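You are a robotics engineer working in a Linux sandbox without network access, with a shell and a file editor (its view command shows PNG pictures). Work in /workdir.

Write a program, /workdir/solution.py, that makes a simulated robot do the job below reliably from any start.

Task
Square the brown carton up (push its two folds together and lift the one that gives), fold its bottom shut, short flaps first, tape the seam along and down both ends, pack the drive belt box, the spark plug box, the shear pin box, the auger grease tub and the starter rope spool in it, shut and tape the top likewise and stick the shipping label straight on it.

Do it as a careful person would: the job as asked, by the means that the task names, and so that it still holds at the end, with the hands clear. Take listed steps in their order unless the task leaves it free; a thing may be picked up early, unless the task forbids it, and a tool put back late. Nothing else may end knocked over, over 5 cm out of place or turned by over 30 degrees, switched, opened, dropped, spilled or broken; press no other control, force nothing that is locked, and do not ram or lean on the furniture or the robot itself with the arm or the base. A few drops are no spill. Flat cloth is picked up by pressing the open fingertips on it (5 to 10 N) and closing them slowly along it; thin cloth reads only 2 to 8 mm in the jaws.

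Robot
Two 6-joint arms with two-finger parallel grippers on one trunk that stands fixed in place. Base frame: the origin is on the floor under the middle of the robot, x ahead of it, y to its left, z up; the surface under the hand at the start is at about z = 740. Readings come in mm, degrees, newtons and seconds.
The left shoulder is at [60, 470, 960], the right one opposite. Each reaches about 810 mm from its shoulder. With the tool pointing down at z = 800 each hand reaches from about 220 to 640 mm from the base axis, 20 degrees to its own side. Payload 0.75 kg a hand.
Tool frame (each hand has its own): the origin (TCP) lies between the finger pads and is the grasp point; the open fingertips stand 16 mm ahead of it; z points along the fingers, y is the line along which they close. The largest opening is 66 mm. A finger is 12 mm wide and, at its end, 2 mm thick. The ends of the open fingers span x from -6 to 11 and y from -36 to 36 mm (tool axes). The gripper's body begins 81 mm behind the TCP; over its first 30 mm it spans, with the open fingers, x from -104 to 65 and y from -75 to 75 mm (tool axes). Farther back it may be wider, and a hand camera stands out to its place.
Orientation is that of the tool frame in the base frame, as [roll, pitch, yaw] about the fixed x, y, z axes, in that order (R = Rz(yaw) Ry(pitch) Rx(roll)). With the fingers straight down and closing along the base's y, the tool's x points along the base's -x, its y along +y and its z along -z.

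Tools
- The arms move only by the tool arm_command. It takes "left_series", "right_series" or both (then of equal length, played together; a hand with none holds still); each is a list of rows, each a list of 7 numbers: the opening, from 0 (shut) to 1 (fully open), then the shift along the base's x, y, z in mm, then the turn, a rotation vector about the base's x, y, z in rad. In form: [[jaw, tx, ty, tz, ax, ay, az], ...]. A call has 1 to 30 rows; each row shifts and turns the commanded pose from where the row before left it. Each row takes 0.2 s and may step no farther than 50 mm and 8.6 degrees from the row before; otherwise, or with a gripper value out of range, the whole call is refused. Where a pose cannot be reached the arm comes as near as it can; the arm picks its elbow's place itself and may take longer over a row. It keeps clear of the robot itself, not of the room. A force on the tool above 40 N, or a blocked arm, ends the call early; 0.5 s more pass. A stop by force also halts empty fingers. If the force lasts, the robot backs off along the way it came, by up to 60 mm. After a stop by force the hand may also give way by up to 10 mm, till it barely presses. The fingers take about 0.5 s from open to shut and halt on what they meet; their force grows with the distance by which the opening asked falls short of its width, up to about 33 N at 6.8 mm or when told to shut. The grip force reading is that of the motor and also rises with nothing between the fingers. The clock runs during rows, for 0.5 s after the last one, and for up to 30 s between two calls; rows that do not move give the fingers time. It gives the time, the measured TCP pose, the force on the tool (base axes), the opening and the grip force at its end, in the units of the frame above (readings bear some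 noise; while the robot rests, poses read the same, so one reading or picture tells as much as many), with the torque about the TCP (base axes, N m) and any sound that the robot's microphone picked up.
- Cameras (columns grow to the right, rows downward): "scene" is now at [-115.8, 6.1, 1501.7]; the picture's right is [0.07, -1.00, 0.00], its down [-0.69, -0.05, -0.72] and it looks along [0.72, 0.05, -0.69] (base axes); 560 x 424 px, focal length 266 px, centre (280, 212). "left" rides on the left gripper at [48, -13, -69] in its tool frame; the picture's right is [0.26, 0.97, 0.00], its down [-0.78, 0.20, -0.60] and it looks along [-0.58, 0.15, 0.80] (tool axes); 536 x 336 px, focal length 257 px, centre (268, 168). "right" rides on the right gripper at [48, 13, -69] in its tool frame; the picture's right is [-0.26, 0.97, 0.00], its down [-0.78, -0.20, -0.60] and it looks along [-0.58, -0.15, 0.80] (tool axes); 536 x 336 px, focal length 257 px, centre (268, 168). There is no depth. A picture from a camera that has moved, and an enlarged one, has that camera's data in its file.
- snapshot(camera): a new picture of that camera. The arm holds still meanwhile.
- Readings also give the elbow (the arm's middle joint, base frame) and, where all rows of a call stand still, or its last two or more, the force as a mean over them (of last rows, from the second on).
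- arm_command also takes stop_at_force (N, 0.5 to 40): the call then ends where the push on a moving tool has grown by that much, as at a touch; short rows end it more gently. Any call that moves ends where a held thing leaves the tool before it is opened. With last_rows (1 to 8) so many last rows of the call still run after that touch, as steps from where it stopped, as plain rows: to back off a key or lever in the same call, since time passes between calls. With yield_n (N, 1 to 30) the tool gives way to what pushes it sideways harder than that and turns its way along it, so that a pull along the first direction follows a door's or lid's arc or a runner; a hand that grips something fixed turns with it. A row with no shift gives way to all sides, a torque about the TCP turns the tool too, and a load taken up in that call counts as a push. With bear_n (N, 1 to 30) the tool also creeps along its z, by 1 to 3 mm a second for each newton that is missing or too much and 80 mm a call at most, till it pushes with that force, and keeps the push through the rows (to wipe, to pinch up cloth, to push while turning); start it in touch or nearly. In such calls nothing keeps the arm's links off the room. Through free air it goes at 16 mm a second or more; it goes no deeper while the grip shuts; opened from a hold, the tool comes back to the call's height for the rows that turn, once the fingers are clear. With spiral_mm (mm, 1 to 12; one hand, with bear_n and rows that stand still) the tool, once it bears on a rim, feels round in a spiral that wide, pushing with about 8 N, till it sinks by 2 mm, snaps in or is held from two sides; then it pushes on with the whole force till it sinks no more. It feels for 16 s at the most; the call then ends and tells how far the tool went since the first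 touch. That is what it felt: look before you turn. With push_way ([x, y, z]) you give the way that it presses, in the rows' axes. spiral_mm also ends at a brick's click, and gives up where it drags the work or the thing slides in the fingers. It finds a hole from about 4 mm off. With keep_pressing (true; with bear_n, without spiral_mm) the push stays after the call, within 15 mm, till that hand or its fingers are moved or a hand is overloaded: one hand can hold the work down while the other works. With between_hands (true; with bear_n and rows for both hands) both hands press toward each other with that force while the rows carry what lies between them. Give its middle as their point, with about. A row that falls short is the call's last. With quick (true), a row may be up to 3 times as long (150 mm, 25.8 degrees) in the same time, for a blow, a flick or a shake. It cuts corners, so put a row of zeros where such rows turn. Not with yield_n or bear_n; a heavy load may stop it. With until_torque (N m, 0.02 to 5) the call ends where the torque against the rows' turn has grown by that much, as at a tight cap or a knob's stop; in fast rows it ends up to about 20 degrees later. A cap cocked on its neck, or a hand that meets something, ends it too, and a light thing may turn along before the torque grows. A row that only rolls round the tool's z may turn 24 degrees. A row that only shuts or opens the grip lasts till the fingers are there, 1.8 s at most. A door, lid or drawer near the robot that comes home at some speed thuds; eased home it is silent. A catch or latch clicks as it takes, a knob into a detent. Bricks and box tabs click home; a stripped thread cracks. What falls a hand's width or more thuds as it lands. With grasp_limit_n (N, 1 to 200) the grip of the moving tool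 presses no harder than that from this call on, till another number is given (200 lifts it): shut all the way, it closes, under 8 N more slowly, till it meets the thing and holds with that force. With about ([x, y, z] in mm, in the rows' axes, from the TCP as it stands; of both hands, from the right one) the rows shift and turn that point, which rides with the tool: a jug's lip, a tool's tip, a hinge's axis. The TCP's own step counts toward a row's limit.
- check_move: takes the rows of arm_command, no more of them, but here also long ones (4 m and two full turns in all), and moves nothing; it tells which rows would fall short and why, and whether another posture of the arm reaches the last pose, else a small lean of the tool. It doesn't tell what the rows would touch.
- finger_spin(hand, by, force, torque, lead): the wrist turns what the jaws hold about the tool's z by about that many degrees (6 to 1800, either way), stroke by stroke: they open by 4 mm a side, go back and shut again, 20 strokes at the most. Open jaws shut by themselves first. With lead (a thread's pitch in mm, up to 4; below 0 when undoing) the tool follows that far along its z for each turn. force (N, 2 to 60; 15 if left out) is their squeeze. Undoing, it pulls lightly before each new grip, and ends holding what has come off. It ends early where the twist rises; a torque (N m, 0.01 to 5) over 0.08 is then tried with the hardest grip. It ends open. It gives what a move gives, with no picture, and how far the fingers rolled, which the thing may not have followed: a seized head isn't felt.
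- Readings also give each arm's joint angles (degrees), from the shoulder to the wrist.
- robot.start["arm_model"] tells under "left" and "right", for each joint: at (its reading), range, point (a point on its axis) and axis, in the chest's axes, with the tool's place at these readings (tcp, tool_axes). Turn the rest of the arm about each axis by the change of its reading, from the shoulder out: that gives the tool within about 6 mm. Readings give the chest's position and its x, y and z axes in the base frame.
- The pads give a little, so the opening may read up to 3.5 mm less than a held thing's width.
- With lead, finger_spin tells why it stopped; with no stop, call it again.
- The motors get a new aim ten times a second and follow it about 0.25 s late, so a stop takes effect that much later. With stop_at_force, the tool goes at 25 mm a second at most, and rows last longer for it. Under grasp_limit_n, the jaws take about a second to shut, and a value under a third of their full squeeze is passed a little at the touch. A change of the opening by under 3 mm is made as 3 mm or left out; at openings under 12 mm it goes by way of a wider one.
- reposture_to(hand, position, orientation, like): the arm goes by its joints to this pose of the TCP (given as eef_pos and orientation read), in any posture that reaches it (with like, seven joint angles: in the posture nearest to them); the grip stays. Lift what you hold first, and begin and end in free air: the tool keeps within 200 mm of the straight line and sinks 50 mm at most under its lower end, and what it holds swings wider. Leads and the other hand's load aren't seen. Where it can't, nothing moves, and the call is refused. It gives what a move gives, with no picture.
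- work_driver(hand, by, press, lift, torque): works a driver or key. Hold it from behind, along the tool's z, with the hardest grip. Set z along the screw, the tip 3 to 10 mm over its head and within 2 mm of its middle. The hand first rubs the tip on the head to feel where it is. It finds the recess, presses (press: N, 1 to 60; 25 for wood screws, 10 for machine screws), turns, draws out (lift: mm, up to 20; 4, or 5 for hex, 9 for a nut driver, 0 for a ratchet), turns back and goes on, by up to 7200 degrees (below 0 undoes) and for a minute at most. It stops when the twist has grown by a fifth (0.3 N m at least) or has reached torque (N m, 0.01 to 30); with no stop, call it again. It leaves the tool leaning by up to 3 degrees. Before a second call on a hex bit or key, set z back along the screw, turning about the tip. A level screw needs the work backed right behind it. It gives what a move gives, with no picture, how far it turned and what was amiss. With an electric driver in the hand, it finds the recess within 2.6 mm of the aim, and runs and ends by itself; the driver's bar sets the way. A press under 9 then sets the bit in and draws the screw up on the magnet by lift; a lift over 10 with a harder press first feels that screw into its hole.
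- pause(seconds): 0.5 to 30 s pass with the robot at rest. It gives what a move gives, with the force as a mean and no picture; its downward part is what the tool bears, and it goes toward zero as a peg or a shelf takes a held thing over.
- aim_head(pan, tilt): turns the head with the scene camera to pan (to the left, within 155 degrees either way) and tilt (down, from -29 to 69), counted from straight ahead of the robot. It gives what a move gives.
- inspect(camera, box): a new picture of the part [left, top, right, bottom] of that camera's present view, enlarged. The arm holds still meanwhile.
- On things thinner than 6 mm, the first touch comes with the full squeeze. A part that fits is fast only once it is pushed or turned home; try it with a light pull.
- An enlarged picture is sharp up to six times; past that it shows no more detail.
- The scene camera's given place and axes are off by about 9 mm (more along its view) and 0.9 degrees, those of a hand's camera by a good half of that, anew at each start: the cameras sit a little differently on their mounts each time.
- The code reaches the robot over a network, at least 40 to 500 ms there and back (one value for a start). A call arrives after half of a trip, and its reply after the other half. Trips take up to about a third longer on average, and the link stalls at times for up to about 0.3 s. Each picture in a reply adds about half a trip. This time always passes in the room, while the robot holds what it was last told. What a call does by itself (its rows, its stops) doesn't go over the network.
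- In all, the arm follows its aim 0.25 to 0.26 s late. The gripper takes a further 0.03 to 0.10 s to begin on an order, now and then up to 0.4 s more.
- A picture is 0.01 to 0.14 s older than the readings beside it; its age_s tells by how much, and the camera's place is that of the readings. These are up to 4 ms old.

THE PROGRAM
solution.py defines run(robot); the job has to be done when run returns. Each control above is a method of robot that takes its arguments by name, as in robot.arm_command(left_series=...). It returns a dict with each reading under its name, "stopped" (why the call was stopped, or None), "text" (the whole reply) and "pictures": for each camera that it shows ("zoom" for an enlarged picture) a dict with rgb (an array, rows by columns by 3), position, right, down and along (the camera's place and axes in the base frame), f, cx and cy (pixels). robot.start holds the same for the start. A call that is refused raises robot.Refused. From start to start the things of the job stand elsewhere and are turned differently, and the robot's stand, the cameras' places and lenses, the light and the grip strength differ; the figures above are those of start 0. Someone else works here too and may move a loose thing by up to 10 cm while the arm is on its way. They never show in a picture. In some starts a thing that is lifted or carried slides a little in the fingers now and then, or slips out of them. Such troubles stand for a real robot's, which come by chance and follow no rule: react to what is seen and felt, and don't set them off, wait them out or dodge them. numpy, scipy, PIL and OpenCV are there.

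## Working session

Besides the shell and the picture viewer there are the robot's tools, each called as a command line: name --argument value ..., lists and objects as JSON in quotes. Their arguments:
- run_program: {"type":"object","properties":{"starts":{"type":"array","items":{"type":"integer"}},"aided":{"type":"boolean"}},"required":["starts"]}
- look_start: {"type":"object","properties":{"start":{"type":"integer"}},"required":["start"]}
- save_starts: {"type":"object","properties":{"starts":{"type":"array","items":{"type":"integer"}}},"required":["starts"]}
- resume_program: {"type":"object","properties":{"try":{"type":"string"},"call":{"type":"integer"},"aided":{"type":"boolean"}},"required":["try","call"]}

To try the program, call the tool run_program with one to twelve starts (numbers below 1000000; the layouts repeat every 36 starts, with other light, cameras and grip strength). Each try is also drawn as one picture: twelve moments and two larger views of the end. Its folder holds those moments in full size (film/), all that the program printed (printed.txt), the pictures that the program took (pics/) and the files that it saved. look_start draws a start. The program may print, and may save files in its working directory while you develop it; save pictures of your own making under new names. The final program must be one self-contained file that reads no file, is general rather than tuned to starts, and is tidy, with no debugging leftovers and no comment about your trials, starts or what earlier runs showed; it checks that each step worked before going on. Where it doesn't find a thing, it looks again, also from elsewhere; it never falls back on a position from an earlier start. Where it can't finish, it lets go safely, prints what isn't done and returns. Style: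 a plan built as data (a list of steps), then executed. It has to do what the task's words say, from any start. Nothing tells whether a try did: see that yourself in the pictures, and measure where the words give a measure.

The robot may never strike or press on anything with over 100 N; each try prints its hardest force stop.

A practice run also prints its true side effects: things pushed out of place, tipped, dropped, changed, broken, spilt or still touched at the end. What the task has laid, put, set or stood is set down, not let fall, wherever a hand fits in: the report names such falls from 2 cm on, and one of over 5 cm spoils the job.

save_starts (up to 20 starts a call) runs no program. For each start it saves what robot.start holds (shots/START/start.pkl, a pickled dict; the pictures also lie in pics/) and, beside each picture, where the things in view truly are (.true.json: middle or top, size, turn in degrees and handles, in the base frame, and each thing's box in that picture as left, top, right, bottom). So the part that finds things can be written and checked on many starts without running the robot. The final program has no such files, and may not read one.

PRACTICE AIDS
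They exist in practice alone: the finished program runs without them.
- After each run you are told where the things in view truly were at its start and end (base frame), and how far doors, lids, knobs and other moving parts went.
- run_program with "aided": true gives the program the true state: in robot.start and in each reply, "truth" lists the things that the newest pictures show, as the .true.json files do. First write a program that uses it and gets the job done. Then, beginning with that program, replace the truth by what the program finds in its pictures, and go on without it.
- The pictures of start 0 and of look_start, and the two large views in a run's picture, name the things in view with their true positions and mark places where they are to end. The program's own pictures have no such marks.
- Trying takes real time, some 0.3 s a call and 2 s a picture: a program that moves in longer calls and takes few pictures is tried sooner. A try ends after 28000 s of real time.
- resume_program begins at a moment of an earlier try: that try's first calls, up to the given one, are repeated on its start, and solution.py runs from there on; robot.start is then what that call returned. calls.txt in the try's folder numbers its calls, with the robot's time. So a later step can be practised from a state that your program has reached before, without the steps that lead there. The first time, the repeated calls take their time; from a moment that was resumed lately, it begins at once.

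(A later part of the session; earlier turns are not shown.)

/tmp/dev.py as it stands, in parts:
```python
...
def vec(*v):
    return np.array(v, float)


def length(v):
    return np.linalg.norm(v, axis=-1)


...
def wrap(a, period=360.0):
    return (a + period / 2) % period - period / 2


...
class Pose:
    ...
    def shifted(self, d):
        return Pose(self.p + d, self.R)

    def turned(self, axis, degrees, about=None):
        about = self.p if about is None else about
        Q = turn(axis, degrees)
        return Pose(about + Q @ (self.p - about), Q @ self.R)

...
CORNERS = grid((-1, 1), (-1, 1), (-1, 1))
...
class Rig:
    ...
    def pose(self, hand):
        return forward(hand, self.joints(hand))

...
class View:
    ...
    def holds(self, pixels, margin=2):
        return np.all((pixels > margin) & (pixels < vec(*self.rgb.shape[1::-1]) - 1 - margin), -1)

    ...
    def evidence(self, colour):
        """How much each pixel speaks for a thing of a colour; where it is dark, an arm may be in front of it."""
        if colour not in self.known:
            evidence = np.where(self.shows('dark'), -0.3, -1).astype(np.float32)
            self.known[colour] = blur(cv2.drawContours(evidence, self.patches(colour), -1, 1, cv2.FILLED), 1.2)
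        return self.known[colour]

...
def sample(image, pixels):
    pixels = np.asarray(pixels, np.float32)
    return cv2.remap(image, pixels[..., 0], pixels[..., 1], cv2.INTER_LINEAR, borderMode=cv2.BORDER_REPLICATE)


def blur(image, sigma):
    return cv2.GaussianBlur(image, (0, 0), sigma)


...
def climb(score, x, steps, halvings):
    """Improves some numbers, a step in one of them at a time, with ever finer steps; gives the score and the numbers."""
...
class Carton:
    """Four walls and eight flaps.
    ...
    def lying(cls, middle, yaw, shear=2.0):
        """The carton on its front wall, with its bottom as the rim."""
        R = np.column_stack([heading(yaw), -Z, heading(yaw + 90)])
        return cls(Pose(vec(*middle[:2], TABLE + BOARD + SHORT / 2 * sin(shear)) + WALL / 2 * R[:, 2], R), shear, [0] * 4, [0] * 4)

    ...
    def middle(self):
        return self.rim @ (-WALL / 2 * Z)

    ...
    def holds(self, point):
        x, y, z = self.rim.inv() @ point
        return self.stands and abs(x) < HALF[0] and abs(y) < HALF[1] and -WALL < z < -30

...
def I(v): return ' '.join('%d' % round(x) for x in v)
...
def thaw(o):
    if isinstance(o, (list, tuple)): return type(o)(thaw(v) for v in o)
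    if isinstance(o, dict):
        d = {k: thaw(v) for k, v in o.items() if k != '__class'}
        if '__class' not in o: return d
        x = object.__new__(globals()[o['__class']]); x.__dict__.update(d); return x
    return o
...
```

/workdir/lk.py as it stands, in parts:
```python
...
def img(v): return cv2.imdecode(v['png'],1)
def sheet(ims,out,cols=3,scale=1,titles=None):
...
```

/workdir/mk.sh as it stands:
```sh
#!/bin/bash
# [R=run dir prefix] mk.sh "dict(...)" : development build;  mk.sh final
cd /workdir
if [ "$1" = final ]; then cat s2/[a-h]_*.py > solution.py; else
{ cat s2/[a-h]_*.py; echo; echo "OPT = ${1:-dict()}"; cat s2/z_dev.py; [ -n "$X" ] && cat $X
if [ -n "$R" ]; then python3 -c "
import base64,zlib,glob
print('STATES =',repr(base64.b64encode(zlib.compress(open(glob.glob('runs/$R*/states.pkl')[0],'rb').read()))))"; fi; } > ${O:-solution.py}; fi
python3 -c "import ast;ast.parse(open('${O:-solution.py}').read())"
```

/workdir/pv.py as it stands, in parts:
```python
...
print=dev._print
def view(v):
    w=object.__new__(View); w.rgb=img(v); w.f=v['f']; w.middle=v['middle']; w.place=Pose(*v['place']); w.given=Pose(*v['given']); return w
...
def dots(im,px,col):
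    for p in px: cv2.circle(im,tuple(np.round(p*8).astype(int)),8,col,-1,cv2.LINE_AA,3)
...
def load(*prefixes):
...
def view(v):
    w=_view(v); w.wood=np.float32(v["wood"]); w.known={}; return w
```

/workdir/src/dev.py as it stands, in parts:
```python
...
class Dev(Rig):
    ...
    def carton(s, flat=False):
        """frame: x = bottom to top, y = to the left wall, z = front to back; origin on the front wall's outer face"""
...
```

```bash
cd /workdir && cat pv.py lk.py t_goods.py; cat mock2.py | head -150; cat rs.py lg.sh; ls runs | tail -30; nproc; free -g
```

```text
# helpers to replay recorded looks
import sys,subprocess,os
os.environ['OMP_NUM_THREADS']='1'
subprocess.run('O=/tmp/dev.py ./mk.sh "dict()"',shell=True,cwd='/workdir')
sys.path.insert(0,'/tmp')
import dev
from dev import *
from lk import *
print=dev._print
def view(v):
    w=object.__new__(View); w.rgb=img(v); w.f=v['f']; w.middle=v['middle']; w.place=Pose(*v['place']); w.given=Pose(*v['given']); return w
def draw(im,w,pts,col=(255,0,0),closed=True):
    cv2.polylines(im,[np.round(w.pixels(pts)*8).astype(np.int32)],closed,col,1,cv2.LINE_AA,3)
def dots(im,px,col):
    for p in px: cv2.circle(im,tuple(np.round(p*8).astype(int)),8,col,-1,cv2.LINE_AA,3)
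def _wood(w):
    px=w.pixels(CHART[::8,::8][MID_BENCH[::8,::8]]); px=px[w.holds(px)]
    if len(px)<100: return None
    c=sample(w.rgb,px[None])[0]; t=tones(c)
    ok=(c.max(-1)<252)&(t[:,2]>0.12)&(t[:,2]<0.5)&(t[:,1]<0.3)&(t[:,1]>-0.05)
    if ok.sum()<100: return None
    ok&=t[:,0]>np.percentile(t[ok,0],85)-0.2
    return np.median(t[ok],0)
_view=view
def load(*prefixes):
    L=[r for p in prefixes for r in looks(p)]
    try: W=pickle.load(open('/tmp/woods.pkl','rb'))
    except OSError: W={}
    D={}
    for r in L:
        for v in r['views']:
            k=v['key']=(r['run'].split('_')[1],v['cam'].replace('whole','scene'))
            if k not in W and (k[1]!='scene' or r['kind']=='find_everything'):
                x=_wood(_view(v))
                if x is not None: D.setdefault(k,[]).append(x)
    W.update({k:np.median(v,0) for k,v in D.items()}); pickle.dump(W,open('/tmp/woods.pkl','wb'))
    for r in L:
        for v in r['views']: v.setdefault('wood',W.get(v['key'],vec(5.15,0.1,0.23)))
    return L
def view(v):
    w=_view(v); w.wood=np.float32(v["wood"]); w.known={}; return w
import pickle,glob,cv2,numpy as np
def looks(prefix):
    out=[]
    for d in sorted(glob.glob('/workdir/runs/'+prefix+'*')):
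        try: f=open(d+'/looks.pkl','rb')
        except OSError: continue
        while True:
            try: r=pickle.load(f)
            except EOFError: break
            r['run']=d.split('/')[-1]; out.append(r)
    return out
def img(v): return cv2.imdecode(v['png'],1)
def sheet(ims,out,cols=3,scale=1,titles=None):
    h=max(i.shape[0] for i in ims); w=max(i.shape[1] for i in ims); rows=(len(ims)+cols-1)//cols
    W=np.zeros((rows*h,cols*w,3),np.uint8)
    for k,i in enumerate(ims):
        i=np.ascontiguousarray(i.copy())
        if titles: cv2.putText(i,str(titles[k]),(3,14),0,0.5,(0,0,0),3); cv2.putText(i,str(titles[k]),(3,14),0,0.5,(255,255,0),1)
        W[k//cols*h:k//cols*h+i.shape[0],k%cols*w:k%cols*w+i.shape[1]]=i
    if scale!=1: W=cv2.resize(W,None,fx=scale,fy=scale,interpolation=cv2.INTER_AREA)
    cv2.imwrite(out,W[...,::-1])
from pv import *
import time
L=load('077','079','082')
from collections import defaultdict
E=defaultdict(list); bad=[]; t0=time.time(); n=0; A=defaultdict(list); ex={}
for r in L:
    if r['kind'] not in ('find_everything','find_goods','has_moved'): continue
    if r['kind']=='has_moved' and r['args'][0][0]!='good': continue
    B=thaw(r['after']); blocks=[b for k in ('gun','feeder','leaflet') if B[k] for b in B[k].blocks()]
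    for v in r['views']:
        if v['cam']=='whole': continue
        w=view(v)
        for i,g in enumerate(GOODS):
            good=Good(*g); t=r['T'].get(good.name)
            if r['kind']!='find_everything' and i not in (r['args'][0] if r['kind']=='find_goods' else [r['args'][0][1]]): continue
            if B['carton'].holds(t['centre']): continue
            z=t['centre'][2]; z=TABLE+good.size[2]/2 if abs(z-TABLE-good.size[2]/2)<3 else z
            q,P=search(w,good.parts,z,[0] if good.is_round else range(0,180,15),blocks); n+=1
            inview=w.holds(w.pixels(vec(*t['centre'])),10)
            e=np.r_[(P.p-t['centre'])[:2],0 if good.is_round else wrap(P.yaw-t['yaw'],180)] if P else np.full(3,999)
            kind='hand' if v['cam']!='scene' else r['kind']
            if length(e[:2])<15:
                E[i,kind].append((r['run'],[q,*e]))
                if q>0.5 and i<3 and kind!='hand': A[r['run']].append(e)
                if kind in('find_goods','hand'): ex[i,kind]=(w,good,P,f'{q:.2f}')
            if (length(e[:2])>12 and q>0.25) or (inview and q<0.45): 
                bad.append((w,good,P,f"{r['run'][4:]} {i} q{q:.2f} {e.round()}"))
np.set_printoptions(precision=2)
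A={k:np.mean(v,0) for k,v in A.items()}
for k in sorted(E):
    a=np.array([vec(*x)-[0,*A[run]] for run,x in E[k]]); m=a[:,0]>0.3; print(k,len(a),m.sum(),'q',np.percentile(a[:,0],[10,50,90]),'mean',a[m,1:].mean(0),'sd',a[m,1:].std(0),'max',np.abs(a[m,1:]).max(0))
print(len(bad),n,(time.time()-t0)/n)
ims=[]; pass
for w,good,P,_ in bad[:20]:
    im=w.rgb.copy()
    if P:
        for pts,_ in good.parts: cv2.polylines(im,[np.int32(w.outline(P@pts))],True,(255,0,255),1)
    ims.append(im)
if ims: sheet(ims,"/tmp/a.png",6,0.57,[b[3] for b in bad])
"""kinematic dry run: python3 mock2.py starts..."""
import sys,pickle,os,time,subprocess
import numpy as np
from lay import layout
os.environ['O']='/tmp/mock_%d.py'%os.getpid(); subprocess.run(['./mk.sh',os.environ.get('OPT','dict()')]); src=open(os.environ['O']).read()
g={'MOCK':True,'__name__':'sol'}; exec(compile(src,os.environ['O'],'exec'),g); globals().update({k:v for k,v in g.items() if k[0]!='_' and k not in('print','time')})
g['COMPLIANCE'][:]=0; g['FRICTION'][:]=0; g['SAG'][:]=0; g['FRICTION_GROWTH'][:]=0
g['PLAN'][:]=[p._replace(tries=p.tries if p.tries>5 else 2 if p.tries==5 else 1) for p in g['PLAN']]
import warnings; warnings.simplefilter('ignore')
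def cal(s):
    for q in SURVEY_POSTURES: s.rig.travel(dict(zip(HANDS,np.array(q,float))),UNSEEN)
    s.rig.travel(dict.fromkeys(HANDS,HOME),UNSEEN); s.whole()
g['Cameras0'].calibrate=cal
def full_layout(k):
    T=layout(k); rng=np.random.default_rng(k)
    if os.path.exists(f'/workdir/truth/{k}.pkl'): return pickle.load(open(f'/workdir/truth/{k}.pkl','rb'))
    t=T['brown carton inside']; y=np.radians(t['yaw']); c=vec(t['top'][0]-45*np.sin(y),t['top'][1]+45*np.cos(y),0)
    C=Carton.lying(c-75*heading(t['yaw']+180),t['yaw']+180)
    T={n:t for n,t in T.items() if 'carton' not in n}
    T['brown carton left wall']=dict(name='brown carton left wall',centre=C.wall(0)@(-50.5*Z),now=2)
    for s,n in enumerate(SIDE_NAMES):
        F=C.flap(s,0); T[f'brown carton {n} bottom flap']=dict(name=f'brown carton {n} bottom flap',now=0,pivot=F.p,centre=F@(38*Z),axis=F.R[:,0])
    if 'red tape gun' not in T:
        L=vec(*T['shipping label']['centre']); y=min(-430,L[1]-150) if L[0]<620 else -440
        T['red tape gun']=dict(name='red tape gun',centre=[375,y,769],yaw=rng.uniform(-6,10),handles=[[0,0,0]])
    T.setdefault('leaflet',dict(name='leaflet',centre=[765,30,873],yaw=-90))
    for n,size,*_ in GOODS: T.setdefault(n,dict(name=n,centre=[300,540,740+size[2]/2],yaw=0,tilt=0))
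    return T
class Robot:
    class Refused(Exception): pass
    def __init__(s,k):
        s.start=pickle.load(open(f'/workdir/shots/{k}/start.pkl','rb')); s.T=list(full_layout(k).values())
        s.q={h:np.delete(s.start[h+'_joint angles'],2) for h in HANDS}; s.w={h:66 for h in HANDS}; s.t=0
        s.pics=s.start['pictures']; s.start.update(s.reply())
    def reply(s,**k):
        r=dict(clock=s.t,text='',stopped=None,truth=s.T,pictures={})
        f=sys._getframe(); want=0
        while f:
            n=f.f_code.co_name
            if n=='transfer': want=f.f_locals['good'].size[1]-2
            if n=='take_gun': want=20
            if n=='stand_up': want=2
            f=f.f_back
        for h in HANDS:
            P=forward(h,s.q[h])
            r.update({h+'_eef_pos':list(P.p),h+'_orientation':list(Rotation.from_matrix(P.R).as_euler('xyz',degrees=True)),h+'_joint angles':list(np.insert(s.q[h],2,0)),h+'_contact_force':[0,0,0],h+'_width':max(want,s.w[h]),h+'_finger_force':0})
        r.update(k); return r
    def arm_command(s,**k):
        hs=[h for h in HANDS if h+'_series' in k]; n=len(k[hs[0]+'_series']); assert 0<n<=30
        for h in hs:
            P=forward(h,s.q[h])
            for r in k[h+'_series']:
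                assert np.linalg.norm(r[1:4])<=50 and np.linalg.norm(r[4:])<=.1501
                P=Pose(P.p+r[1:4],from_rotvec(r[4:])@P.R); s.q[h]=s.q[h]+wrap(inverse(h,P,np.sign(s.q[h][4]))-s.q[h]); s.w[h]=66*r[0]
        s.t+=.8+.2*n; return s.reply()
    def reposture_to(s,hand,position,orientation,like):
        s.q[hand]=np.delete(like,2); s.t+=3; return s.reply()
    def pause(s,seconds): s.t+=seconds; return s.reply()
    def snapshot(s,camera): return s.reply(pictures={camera:s.pics[camera]})
    def inspect(s,camera,box): return s.reply(pictures={'zoom':s.pics[camera]})
    def aim_head(s,**k): return s.reply()
def why(rig,hand,options,blocks,touched=(),opening=66):
    best=None
    for cost,path in options:
        for bend in (1,-1):
            track=follow(hand,subdivide({hand:path},30,12)[hand],bend); f,b=rig.balls(hand,track,opening)
            sl=np.minimum(track-JOINT_LOW,JOINT_HIGH-track); i,j=np.unravel_index(sl.argmin(),sl.shape)
            parts={f'q{j}@{i}/{len(track)}':sl.min()-1,'sing':(bend*track[:,4]).min()-12,'fing':clearance(f,blocks).min(),'bench':clearance(b,[BENCH]).min(),'body':clearance(b,blocks).min(),'touched':clearance(b,list(touched)).min(),'shoulder':clearance(b[:,:-8],[SHOULDERS[hand]]).min()}
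            k=min(parts,key=parts.get)
            if k in('fing','body','touched') and (best is None or parts[k]>best[0]):
                bl=list(touched) if k=='touched' else blocks; B=f if k=='fing' else b
                D=np.array([x.distance(B[...,:3])-B[...,3] for x in bl]); a,i,j=np.unravel_index(D.argmin(),D.shape)
                parts[k+f' block[{I(bl[a].pose.p)}] step {i}/{len(track)} ball {j}/{B.shape[1]} [{I(B[i,j])}]']=parts.pop(k); k=min(parts,key=parts.get)
            if best is None or parts[k]>best[0]: best=round(float(parts[k]),1),k,cost,bend
    return best
choose=g['Rig0'].choose
def noted(s,*a,**k):
    try: c=choose(s,*a,**k)
    except Stuck:
        log('   why',sorted([[why(s,h,o,a[1],a[2],a[3][h])[:2] for h,o in v.items()] for v in a[0]],key=lambda r:-min(r)[0])[:3])
        raise
    log('   choice',{h:(round(w.margin),round(w.score),I(w.postures[0])) for h,w in c.items()}); return c
g['Rig0'].choose=noted
if __name__=='__main__':
  for k in sys.argv[1:]:
    os.chdir('/workdir'); r=Robot(int(k)); os.makedirs(f'/tmp/mock/{k}',exist_ok=True); os.chdir(f'/tmp/mock/{k}'); open('log.txt','w').close(); t=time.time()
    print('--',k,flush=True); g['run'](r); print('   sim',round(r.t),'real',round(time.time()-t),flush=True)
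# rs.py run-prefix : resume points (call numbers) of a run
import pickle,sys,glob
d=glob.glob('runs/'+sys.argv[1]+'*')[0]
S=pickle.load(open(d+'/states.pkl','rb'))
C=[l.split() for l in open(d+'/calls.txt') if l[0].isdigit()]
for t,v in S.items():
    c=[int(x[0]) for x in C if abs(float(x[1])-t)<0.06]
    print(d,round(t,1),v[0],'#',v[1],'call',c[-1:] )
#!/bin/bash
# lg.sh run from to
cut -c1-215 runs/$1*/log.txt | sed -n "/$2/,/${3:-ZZZ}/p" | sed 's/ far .*\]//; s/ far .*//; s/up1.00 //; s/nan/-/g; s/\. / /g; s/  */ /g; s/expected.*//'
068_start22
069_start22
070_start22
071_start22
072_start22
073_start22
074_start22
075_start22
076_start17
076_start22
076_start3
076_start34
077_start22
078_start0
078_start1
078_start2
078_start3
078_start4
078_start5
079_start12
079_start18
079_start22
079_start3
080_start22
081_start12
082_start12
082_start22
082_start30
082_start5
083_start12
2
               total        used        free      shared  buff/cache   available
Mem:               3           0           3           0           0           3
Swap:              0           0           0
```

```bash
cd /workdir && cat > /tmp/l.py <<'E'
from pv import *
from collections import Counter
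L=load('077','078','079','082')
c=Counter((r['kind'],r['tag'] if r['kind']!='find_goods' else '', str(r['args'])[:22] if r['kind']=='has_moved' and r['args'][0][0]!='good' else '') for r in L)
for k,v in c.items(): print(k,v)
R=[r for r in L if r['kind']=='find_carton' and r['run']=='082_start5']
sheet([img(r['views'][0]) for r in R[:20]],'/tmp/a.png',5,0.7,[r['tag'] for r in R])
print(len(R))
E
python3 /tmp/l.py
```

```text
('find_everything', 'look over the bench', '') 9
('find_goods', '', '') 104
('has_moved', 'make room for the carton', '') 39
('has_moved', 'draw the flat carton into reach', "[('thing', 'Carton'), ") 11
('find_carton', 'draw the flat carton into reach', '') 11
('has_moved', 'square the carton up', "[('thing', 'Carton'), ") 12
('find_carton', 'square the carton up', '') 12
('has_moved', 'stand it bottom up', "[('thing', 'Carton'), ") 8
('find_carton', 'stand it bottom up', '') 8
('has_moved', 'spread the long bottom flaps', "[('thing', 'Carton'), ") 8
('find_carton', 'spread the long bottom flaps', '') 8
('has_moved', 'fold the short bottom flaps', "[('thing', 'Carton'), ") 1
('find_carton', 'fold the short bottom flaps', '') 3
('find_everything', '', '') 6
('find_carton', 'make room for the carton', '') 2
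('has_moved', 'fold the short bottom flaps in', "[('thing', 'Carton'), ") 7
('find_carton', 'fold the short bottom flaps in', '') 7
('has_moved', 'fold the short bottom flaps down', "[('thing', 'Carton'), ") 7
('find_carton', 'fold the short bottom flaps down', '') 7
('has_moved', 'fold the long bottom flaps', "[('thing', 'Carton'), ") 10
('find_carton', 'fold the long bottom flaps', '') 13
('has_moved', 'slide the carton into reach to start taping its bottom', "[('thing', 'Carton'), ") 4
('find_carton', 'slide the carton into reach to start taping its bottom', '') 4
('find_gun', 'take the tape gun', '') 6
('has_moved', 'take the tape gun', "[('thing', 'Gun'), 'ri") 6
('find_gun_in_hand', 'take the tape gun', '') 6
('has_moved', 'tape the bottom from one end', "[('thing', 'Carton'), ") 4
('find_carton', 'tape the bottom from one end', '') 4
('find_tape', 'tape the bottom from one end', '') 4
('has_moved', 'slide the carton into reach to finish taping its bottom', "[('thing', 'Carton'), ") 4
('find_carton', 'slide the carton into reach to finish taping its bottom', '') 4
('has_moved', 'tape the bottom to the other end', "[('thing', 'Carton'), ") 4
('find_carton', 'tape the bottom to the other end', '') 4
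('find_tape', 'tape the bottom to the other end', '') 4
('find_gun', 'put the tape gun back', '') 6
('has_moved', 'turn the carton over', "[('thing', 'Carton'), ") 4
('find_carton', 'turn the carton over', '') 4
('has_moved', 'slide the carton into reach to pack it', "[('thing', 'Carton'), ") 4
('find_carton', 'slide the carton into reach to pack it', '') 4
('has_moved', 'spread the long top flaps', "[('thing', 'Carton'), ") 4
('find_carton', 'spread the long top flaps', '') 4
('has_moved', 'pack the drive belt box', '') 4
('find_carton', 'pack the drive belt box', '') 4
('has_moved', 'pack the spark plug box', '') 6
('find_carton', 'pack the spark plug box', '') 4
('has_moved', 'pack the shear pin box', '') 2
('find_carton', 'pack the shear pin box', '') 2
('has_moved', 'pack the auger grease tub', '') 2
('find_carton', 'pack the auger grease tub', '') 2
('has_moved', 'pack the starter rope spool', '') 2
('find_carton', 'pack the starter rope spool', '') 2
('has_moved', 'fold the short top flaps down', "[('thing', 'Carton'), ") 2
('find_carton', 'fold the short top flaps down', '') 2
('has_moved', 'fold the long top flaps', "[('thing', 'Carton'), ") 2
('find_carton', 'fold the long top flaps', '') 2
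('has_moved', 'slide the carton into reach to start taping its top', "[('thing', 'Carton'), ") 2
('find_carton', 'slide the carton into reach to start taping its top', '') 2
('has_moved', 'tape the top from one end', "[('thing', 'Carton'), ") 2
('find_carton', 'tape the top from one end', '') 2
('find_tape', 'tape the top from one end', '') 2
('has_moved', 'slide the carton into reach to finish taping its top', "[('thing', 'Carton'), ") 2
('find_carton', 'slide the carton into reach to finish taping its top', '') 2
('has_moved', 'tape the top to the other end', "[('thing', 'Carton'), ") 2
('find_carton', 'tape the top to the other end', '') 2
('find_tape', 'tape the top to the other end', '') 2
('has_moved', 'slide the carton clear of the feeder', "[('thing', 'Carton'), ") 1
('find_carton', 'slide the carton clear of the feeder', '') 1
('find_feeder', 'take the label', '') 2
('has_moved', 'take the label', "[('thing', 'Feeder'), ") 2
('label_is_in_hand', 'take the label', '') 2
('has_moved', 'lay the label on the carton', "[('thing', 'Carton'), ") 2
('find_carton', 'lay the label on the carton', '') 2
('find_label', 'lay the label on the carton', '') 2
('has_moved', 'press the label on', "[('thing', 'Carton'), ") 2
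('find_carton', 'press the label on', '') 2
('find_label', 'press the label on', '') 2
27
```

View /tmp/a.png

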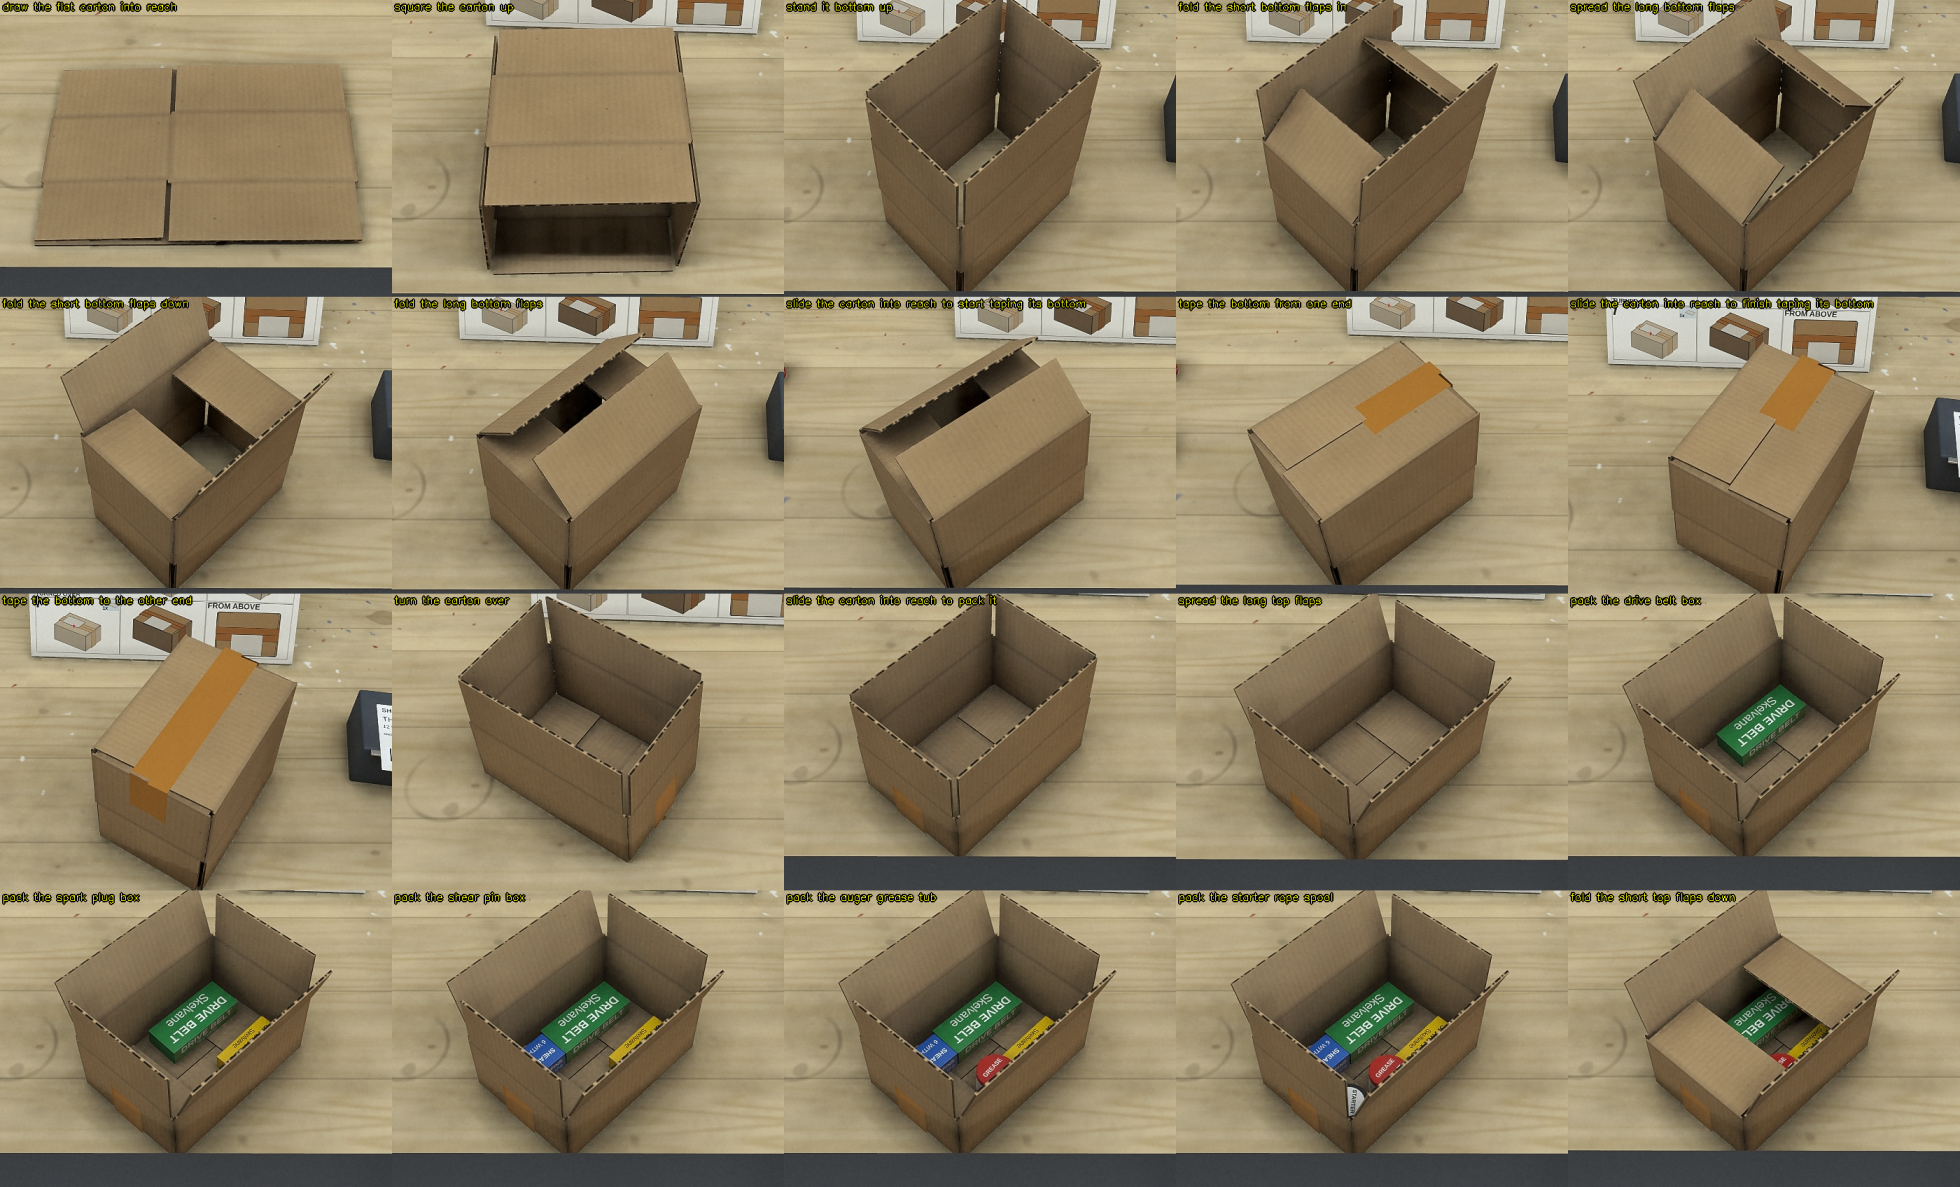

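```bash
cd /workdir && cat > /tmp/cf.py <<'E'
from pv import *
import time
def contrast(view):
    """For each pixel, how fast the tones change along the columns, along the rows and along both (their squares)."""
    t = view.tones * np.float32([1, 2, 2])
    across, down = cv2.Sobel(t, -1, 1, 0) / 8, cv2.Sobel(t, -1, 0, 1) / 8
    return blur(np.stack([(across ** 2).sum(-1), 2 * (across * down).sum(-1), (down ** 2).sum(-1)], -1), 1.2)

RIM = np.array([(t, 0, s, 1, 0, 0) for t in np.linspace(-0.92, 0.92, 14) for s in (-1, 1)] + [(s, 0, t, 0, 0, 1) for t in np.linspace(-0.85, 0.85, 7) for s in (-1, 1)])
class CartonLikeness:
    def __init__(self, view, hidden=0):
        self.view, self.brown = view, view.evidence('brown') * (1 - hidden)
        self.contrast = contrast(view)
    def parts(self, carton):
        panels = carton.panels(); view = self.view
        p, R, half = (np.array(v) for v in zip(*((b.pose.p, b.pose.R, b.half) for b in panels)))
        Rt = R.transpose(0, 2, 1)
        corners = view.pixels(p[:, None] + (CORNERS * half[:, None]) @ Rt)
        area = view.total(self.brown, [cv2.convexHull(np.float32(c))[:, 0] for c in corners])
        points = (p[:, None] + (RIM[:, :3] * half[:, None]) @ Rt).reshape(-1, 3)
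        along = (RIM[:, 3:] * half[:, None] / 7 @ Rt).reshape(-1, 3)
        own, eye = (points - p[:, None]) @ R, (view.place.p - p[:, None]) @ R
        share = own[..., 1:2] / (own[..., 1:2] - eye[..., 1:2])
        hit = own + share * (eye - own)
        behind = ((share[..., 0] > 0) & (np.abs(own[..., 1]) > 1) & (np.abs(hit[..., ::2]) < half[:, None, ::2] - 1).all(-1)).any(0)
        pixels = view.pixels(points)
        seen = ~behind & view.holds(pixels)
        t = view.pixels(points[seen] + along[seen]) - pixels[seen]
        w = length(t); a, b = (t / w[:, None]).T
        c = sample(self.contrast, pixels[seen][None])[0]
        normal = np.sqrt(np.maximum(0, c[:, 0] * b * b - c[:, 1] * a * b + c[:, 2] * a * a)); tang = np.sqrt(np.maximum(0, c[:, 0] * a * a + c[:, 1] * a * b + c[:, 2] * b * b))
        s = normal - tang
        s = s / (np.abs(s) + K0)
        return area, s, w, pixels[seen]
    def total(self, carton):
        area, s, w, _ = self.parts(carton)
        return area + KE * ((s - KP) @ w)
K0, KE, KP = 0.02, 10, 0.2
def varied(carton, x):
    if carton.stands:
        return Carton(carton.rim.turned(Z, x[2]).shifted(vec(*x[:2], 0)), carton.shear + x[3], carton.flaps + x[4:8], carton.far_flaps)
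    c = Carton.lying(carton.middle[:2] + x[:2], carton.rim.yaw + x[2], max(2, carton.shear + x[3]))
    c.flaps = carton.flaps + x[4:8]; c.far_flaps = carton.far_flaps
    return c
def fit(view, carton, hidden=0):
    L = CartonLikeness(view, hidden)
    score = lambda x: L.total(varied(carton, x))
    x = climb(score, np.zeros(8), np.array([12, 12, 6, 0, 0, 0, 0, 0.]), 2)[1]
    if carton.stands:
        for rep in range(2):
            for i in range(4):
                def at(a): y = x.copy(); y[4 + i] = a - carton.flaps[i]; return y
                x = max((at(a) for a in np.arange(-45, 125, 4.0)), key=score)
            x = climb(score, x, np.array([2, 2, 1, 2, 2, 2, 2, 2.]), 1 + rep)[1]
    else:
        x = climb(score, x, np.array([4, 4, 2, 4, 0, 0, 0, 2. * (carton.shear > 30)]), 3)[1]
    return varied(carton, x), L
if __name__ == '__main__':
    L = load('077', '079', '082'); out = []; t0 = time.time()
    R = [r for r in L if r['kind'] == 'find_carton'][int(sys.argv[1])::int(sys.argv[2])]
    for r in R:
        w = view(r['views'][0]); C0 = thaw(r['before']['carton']); T = thaw(r['after']['carton'])
        C, K = fit(w, C0)
        area, s, wt, px = K.parts(C)
        out.append(dict(run=r['run'], tag=r['tag'], d=np.r_[(C.middle - T.middle)[:2], wrap(C.rim.yaw - T.rim.yaw), C.shear - T.shear, C.flaps - T.flaps], q=s @ wt / wt.sum(), e=length((C0.middle - T.middle)[:2]), flaps=T.flaps))
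        im = w.rgb.copy()
        for p, v in zip(px, s): dots(im, [p], (0, 255, 0) if v > 0.3 else (255, 0, 255))
        out[-1]['im'] = im
    print((time.time() - t0) / len(R))
    pickle.dump(out, open(f'/tmp/cf{sys.argv[1]}.pkl', 'wb'))
E
cat > /tmp/cr.py <<'E'
from pv import *
O=[o for i in (0,1) for o in pickle.load(open(f'/tmp/cf{i}.pkl','rb'))]
off={r:np.median([o['d'][:3] for o in O if o['run']==r],0) for r in {o['run'] for o in O}}
print(off)
for o in O: o['d'][:3]-=off[o['run']]
np.set_printoptions(precision=1)
for t in dict.fromkeys(o['tag'] for o in O):
    D=np.array([o['d'] for o in O if o['tag']==t]); q=[o['q'] for o in O if o['tag']==t]
    print(f'{t[-28:]:28}',len(D),'med',np.median(D,0),'max',np.abs(D).max(0),'q %.2f %.2f'%(min(q),max(q)))
bad=sorted(O,key=lambda o:-np.max(np.abs(o['d'])/[3,3,1.5,3,8,8,8,8]))[:9]
sheet([o['im'] for o in bad],'/tmp/a.png',3,1,[o['run'][4:]+' '+I(o['d']) for o in bad])
E
python3 /tmp/cf.py 0 2 & (sleep 3; python3 /tmp/cf.py 1 2); wait; python3 /tmp/cr.py
```

```text
1.1134515909048228
1.1755488909207858
{'082_start5': array([-1. ,  1.8, -0.1]), '077_start22': array([-0.4,  1.5,  0. ]), '082_start12': array([ 1.9,  2.1, -0. ]), '079_start3': array([-4.9,  3.8,  0.4]), '079_start22': array([-2. ,  1.4,  0.4]), '082_start22': array([-2.5,  1.7,  0.2]), '079_start12': array([ 2.6,  2.4, -0.5]), '079_start18': array([-2.7, -0.3,  0.2]), '082_start30': array([ 2.1,  0.7, -0.5])}
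w the flat carton into reach 11 med [ 0.9 -0.3 -0.1  0.   0.   0.   0.   0. ] max [2.3 1.4 0.7 0.  0.  0.2 0.  0. ] q 0.48 0.52
stand it bottom up           8 med [-0.3 -0.2  0.3  0.4  1.4 17.1  0.5 -1.8] max [ 1.6  0.6  0.4  0.8  3.  20.2  2.   2.6] q 0.51 0.58
fold the short bottom flaps  3 med [ 0.4  0.5 -0.   0.5 26.4  2.   0.8  4. ] max [14.1  3.3 17.  14.5 79.9 68.  81.8 96. ] q 0.22 0.60
square the carton up         12 med [ 0.3  0.  -0.   0.   0.   0.  -0.1 -0.1] max [2.2 1.6 0.7 1.6 0.1 0.1 0.1 1.8] q 0.50 0.68
make room for the carton     2 med [ 1.2 -0.1 -0.2  0.   0.   0.   0.   0. ] max [1.6 0.2 0.4 0.  0.  0.  0.  0. ] q 0.52 0.52
ld the short bottom flaps in 7 med [-0.1 -0.1  0.1 -0.3  0.2 -0.6  1.4 -2. ] max [1.4 0.9 1.2 0.8 3.  1.5 2.5 4. ] q 0.55 0.64
 the short bottom flaps down 7 med [  0.8   0.1  -0.1   0.   -1.5 126.8   0.1  -1.4] max [  1.6   1.    0.6   0.6  15.5 133.    1.8  26.8] q 0.59 0.67
fold the long bottom flaps   13 med [-0.2  0.6  0.1 -0.2  0.4 -0.9  1.1 -2. ] max [ 1.1  1.   0.6  1.4  3.3 16.1 59.9 12.6] q 0.56 0.68
spread the long bottom flaps 8 med [  0.6   0.1   0.4  -0.4  -0.9 123.5   1.2   3.1] max [  3.    0.9   1.2   1.3  19.  128.8   4.   55.4] q 0.57 0.63
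h to start taping its bottom 4 med [ 0.1  0.1 -0.2  0.5 -0.8  3.1  0.9  1.1] max [ 0.9  0.4  0.3  0.5  2.3  3.8  8.  26.3] q 0.66 0.72
 to finish taping its bottom 4 med [   0.9   -0.    -0.1    0.  -120.    -1.5  -46.5    1.2] max [  1.5   0.4   0.4   0.5 122.3   3.3  47.5   1.8] q 0.59 0.66
turn the carton over         4 med [-0.5 -0.7 -0.2  0.5  0.9 -1.3  2.2  0.5] max [1.7 2.2 0.4 1.  2.5 1.5 3.  0.9] q 0.65 0.68
spread the long top flaps    4 med [-0.5  0.8  0.  -0.6  2.  -1.8  1.   1.6] max [ 0.8  1.1  0.4  0.6  2.2  2.1  1.5 53.5] q 0.68 0.72
pack the spark plug box      4 med [-0.4  0.8 -0.   0.   2.2 -1.3  1.2  1.1] max [ 1.4  1.3  0.5  0.5  2.3  1.8  1.5 53.5] q 0.67 0.70
pack the auger grease tub    2 med [-0.   0.5 -0.   0.   1.5  1.4  1.   1.6] max [0.  0.8 0.  0.  1.7 2.2 1.  2. ] q 0.67 0.70
old the short top flaps down 2 med [-0.5 -0.1  0.2 -0.3 -2.9  0.2  0.1  0.5] max [0.7 0.4 0.2 0.6 3.8 2.4 1.  1.4] q 0.76 0.77
each to start taping its top 2 med [  -1.    -0.5   -0.1   -0.4 -101.7   -2.4   -1.9   -0.8] max [  1.    1.2   0.3   1.  102.2   4.1   2.    1.6] q 0.71 0.76
ach to finish taping its top 2 med [  -0.4   -0.2   -0.1    0.  -116.    -4.9  -13.1   -4.2] max [  0.4   0.3   0.5   0.  116.    5.3  47.3   5.8] q 0.72 0.75
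e carton clear of the feeder 1 med [   1.5   -1.7    1.3    0.  -119.5   29.3  -48.5   -3. ] max [  1.5   1.7   1.3   0.  119.5  29.3  48.5   3. ] q 0.65 0.65
press the label on           2 med [  0.9  -0.9   0.8   0.    9.2 -44.7   3.8  20.8] max [  2.    1.7   1.5   0.   19.  102.2  12.5  35.5] q 0.65 0.67
lay the label on the carton  2 med [  0.6  -0.6   0.7   0.  -59.8 -33.7 -27.5   3.2] max [  2.    1.7   1.5   0.  119.  102.2  50.    5.5] q 0.60 0.65
tape the bottom from one end 4 med [  1.   -0.4   0.    0.  -50.   -0.8   7.   -2.3] max [ 1.3  0.8  0.2  0.  97.2  4.8 10.5  4.3] q 0.59 0.65
 the bottom to the other end 4 med [   0.9   -0.3   -0.1    0.  -119.    -2.   -45.8    2.8] max [  1.7   0.6   0.3   0.5 120.    4.   46.5   4.2] q 0.57 0.61
carton into reach to pack it 4 med [-0.6  0.3  0.6 -1.   2.2 -1.6  1.2  1. ] max [1.  0.8 0.8 1.  3.2 2.4 1.5 1.9] q 0.65 0.68
pack the drive belt box      4 med [-0.2  0.7  0.1 -0.2  1.8 -1.8  1.5  1.6] max [ 0.4  1.1  0.4  0.5  2.2  2.3  2.  89.5] q 0.66 0.72
pack the shear pin box       2 med [-0.   0.4 -0.1  0.   1.5 -0.8  1.  27.1] max [ 0.   0.8  0.2  0.   1.7  1.8  1.  53.5] q 0.67 0.67
pack the starter rope spool  2 med [-0.   0.7  0.  -0.2  1.7  1.3  1.   1.6] max [0.1 0.8 0.3 0.5 2.2 2.  1.  2. ] q 0.66 0.71
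fold the long top flaps      2 med [-0.3  0.5 -0.1  0.  -3.6 -7.5  3.1  0.1] max [0.4 0.8 0.2 0.4 4.1 8.5 4.  0.5] q 0.76 0.80
tape the top from one end    2 med [ 0.5 -0.6 -0.1  0.   9.5 -2.8  6.5 -1.5] max [ 1.4  0.7  0.3  0.1 13.1  4.3  7.   2.3] q 0.72 0.77
ape the top to the other end 2 med [ -0.3  -0.   -0.3   0.  -44.  -32.5 -23.8  -2.8] max [  0.5   0.2   0.4   0.  116.   99.7  49.5   3. ] q 0.61 0.62
```

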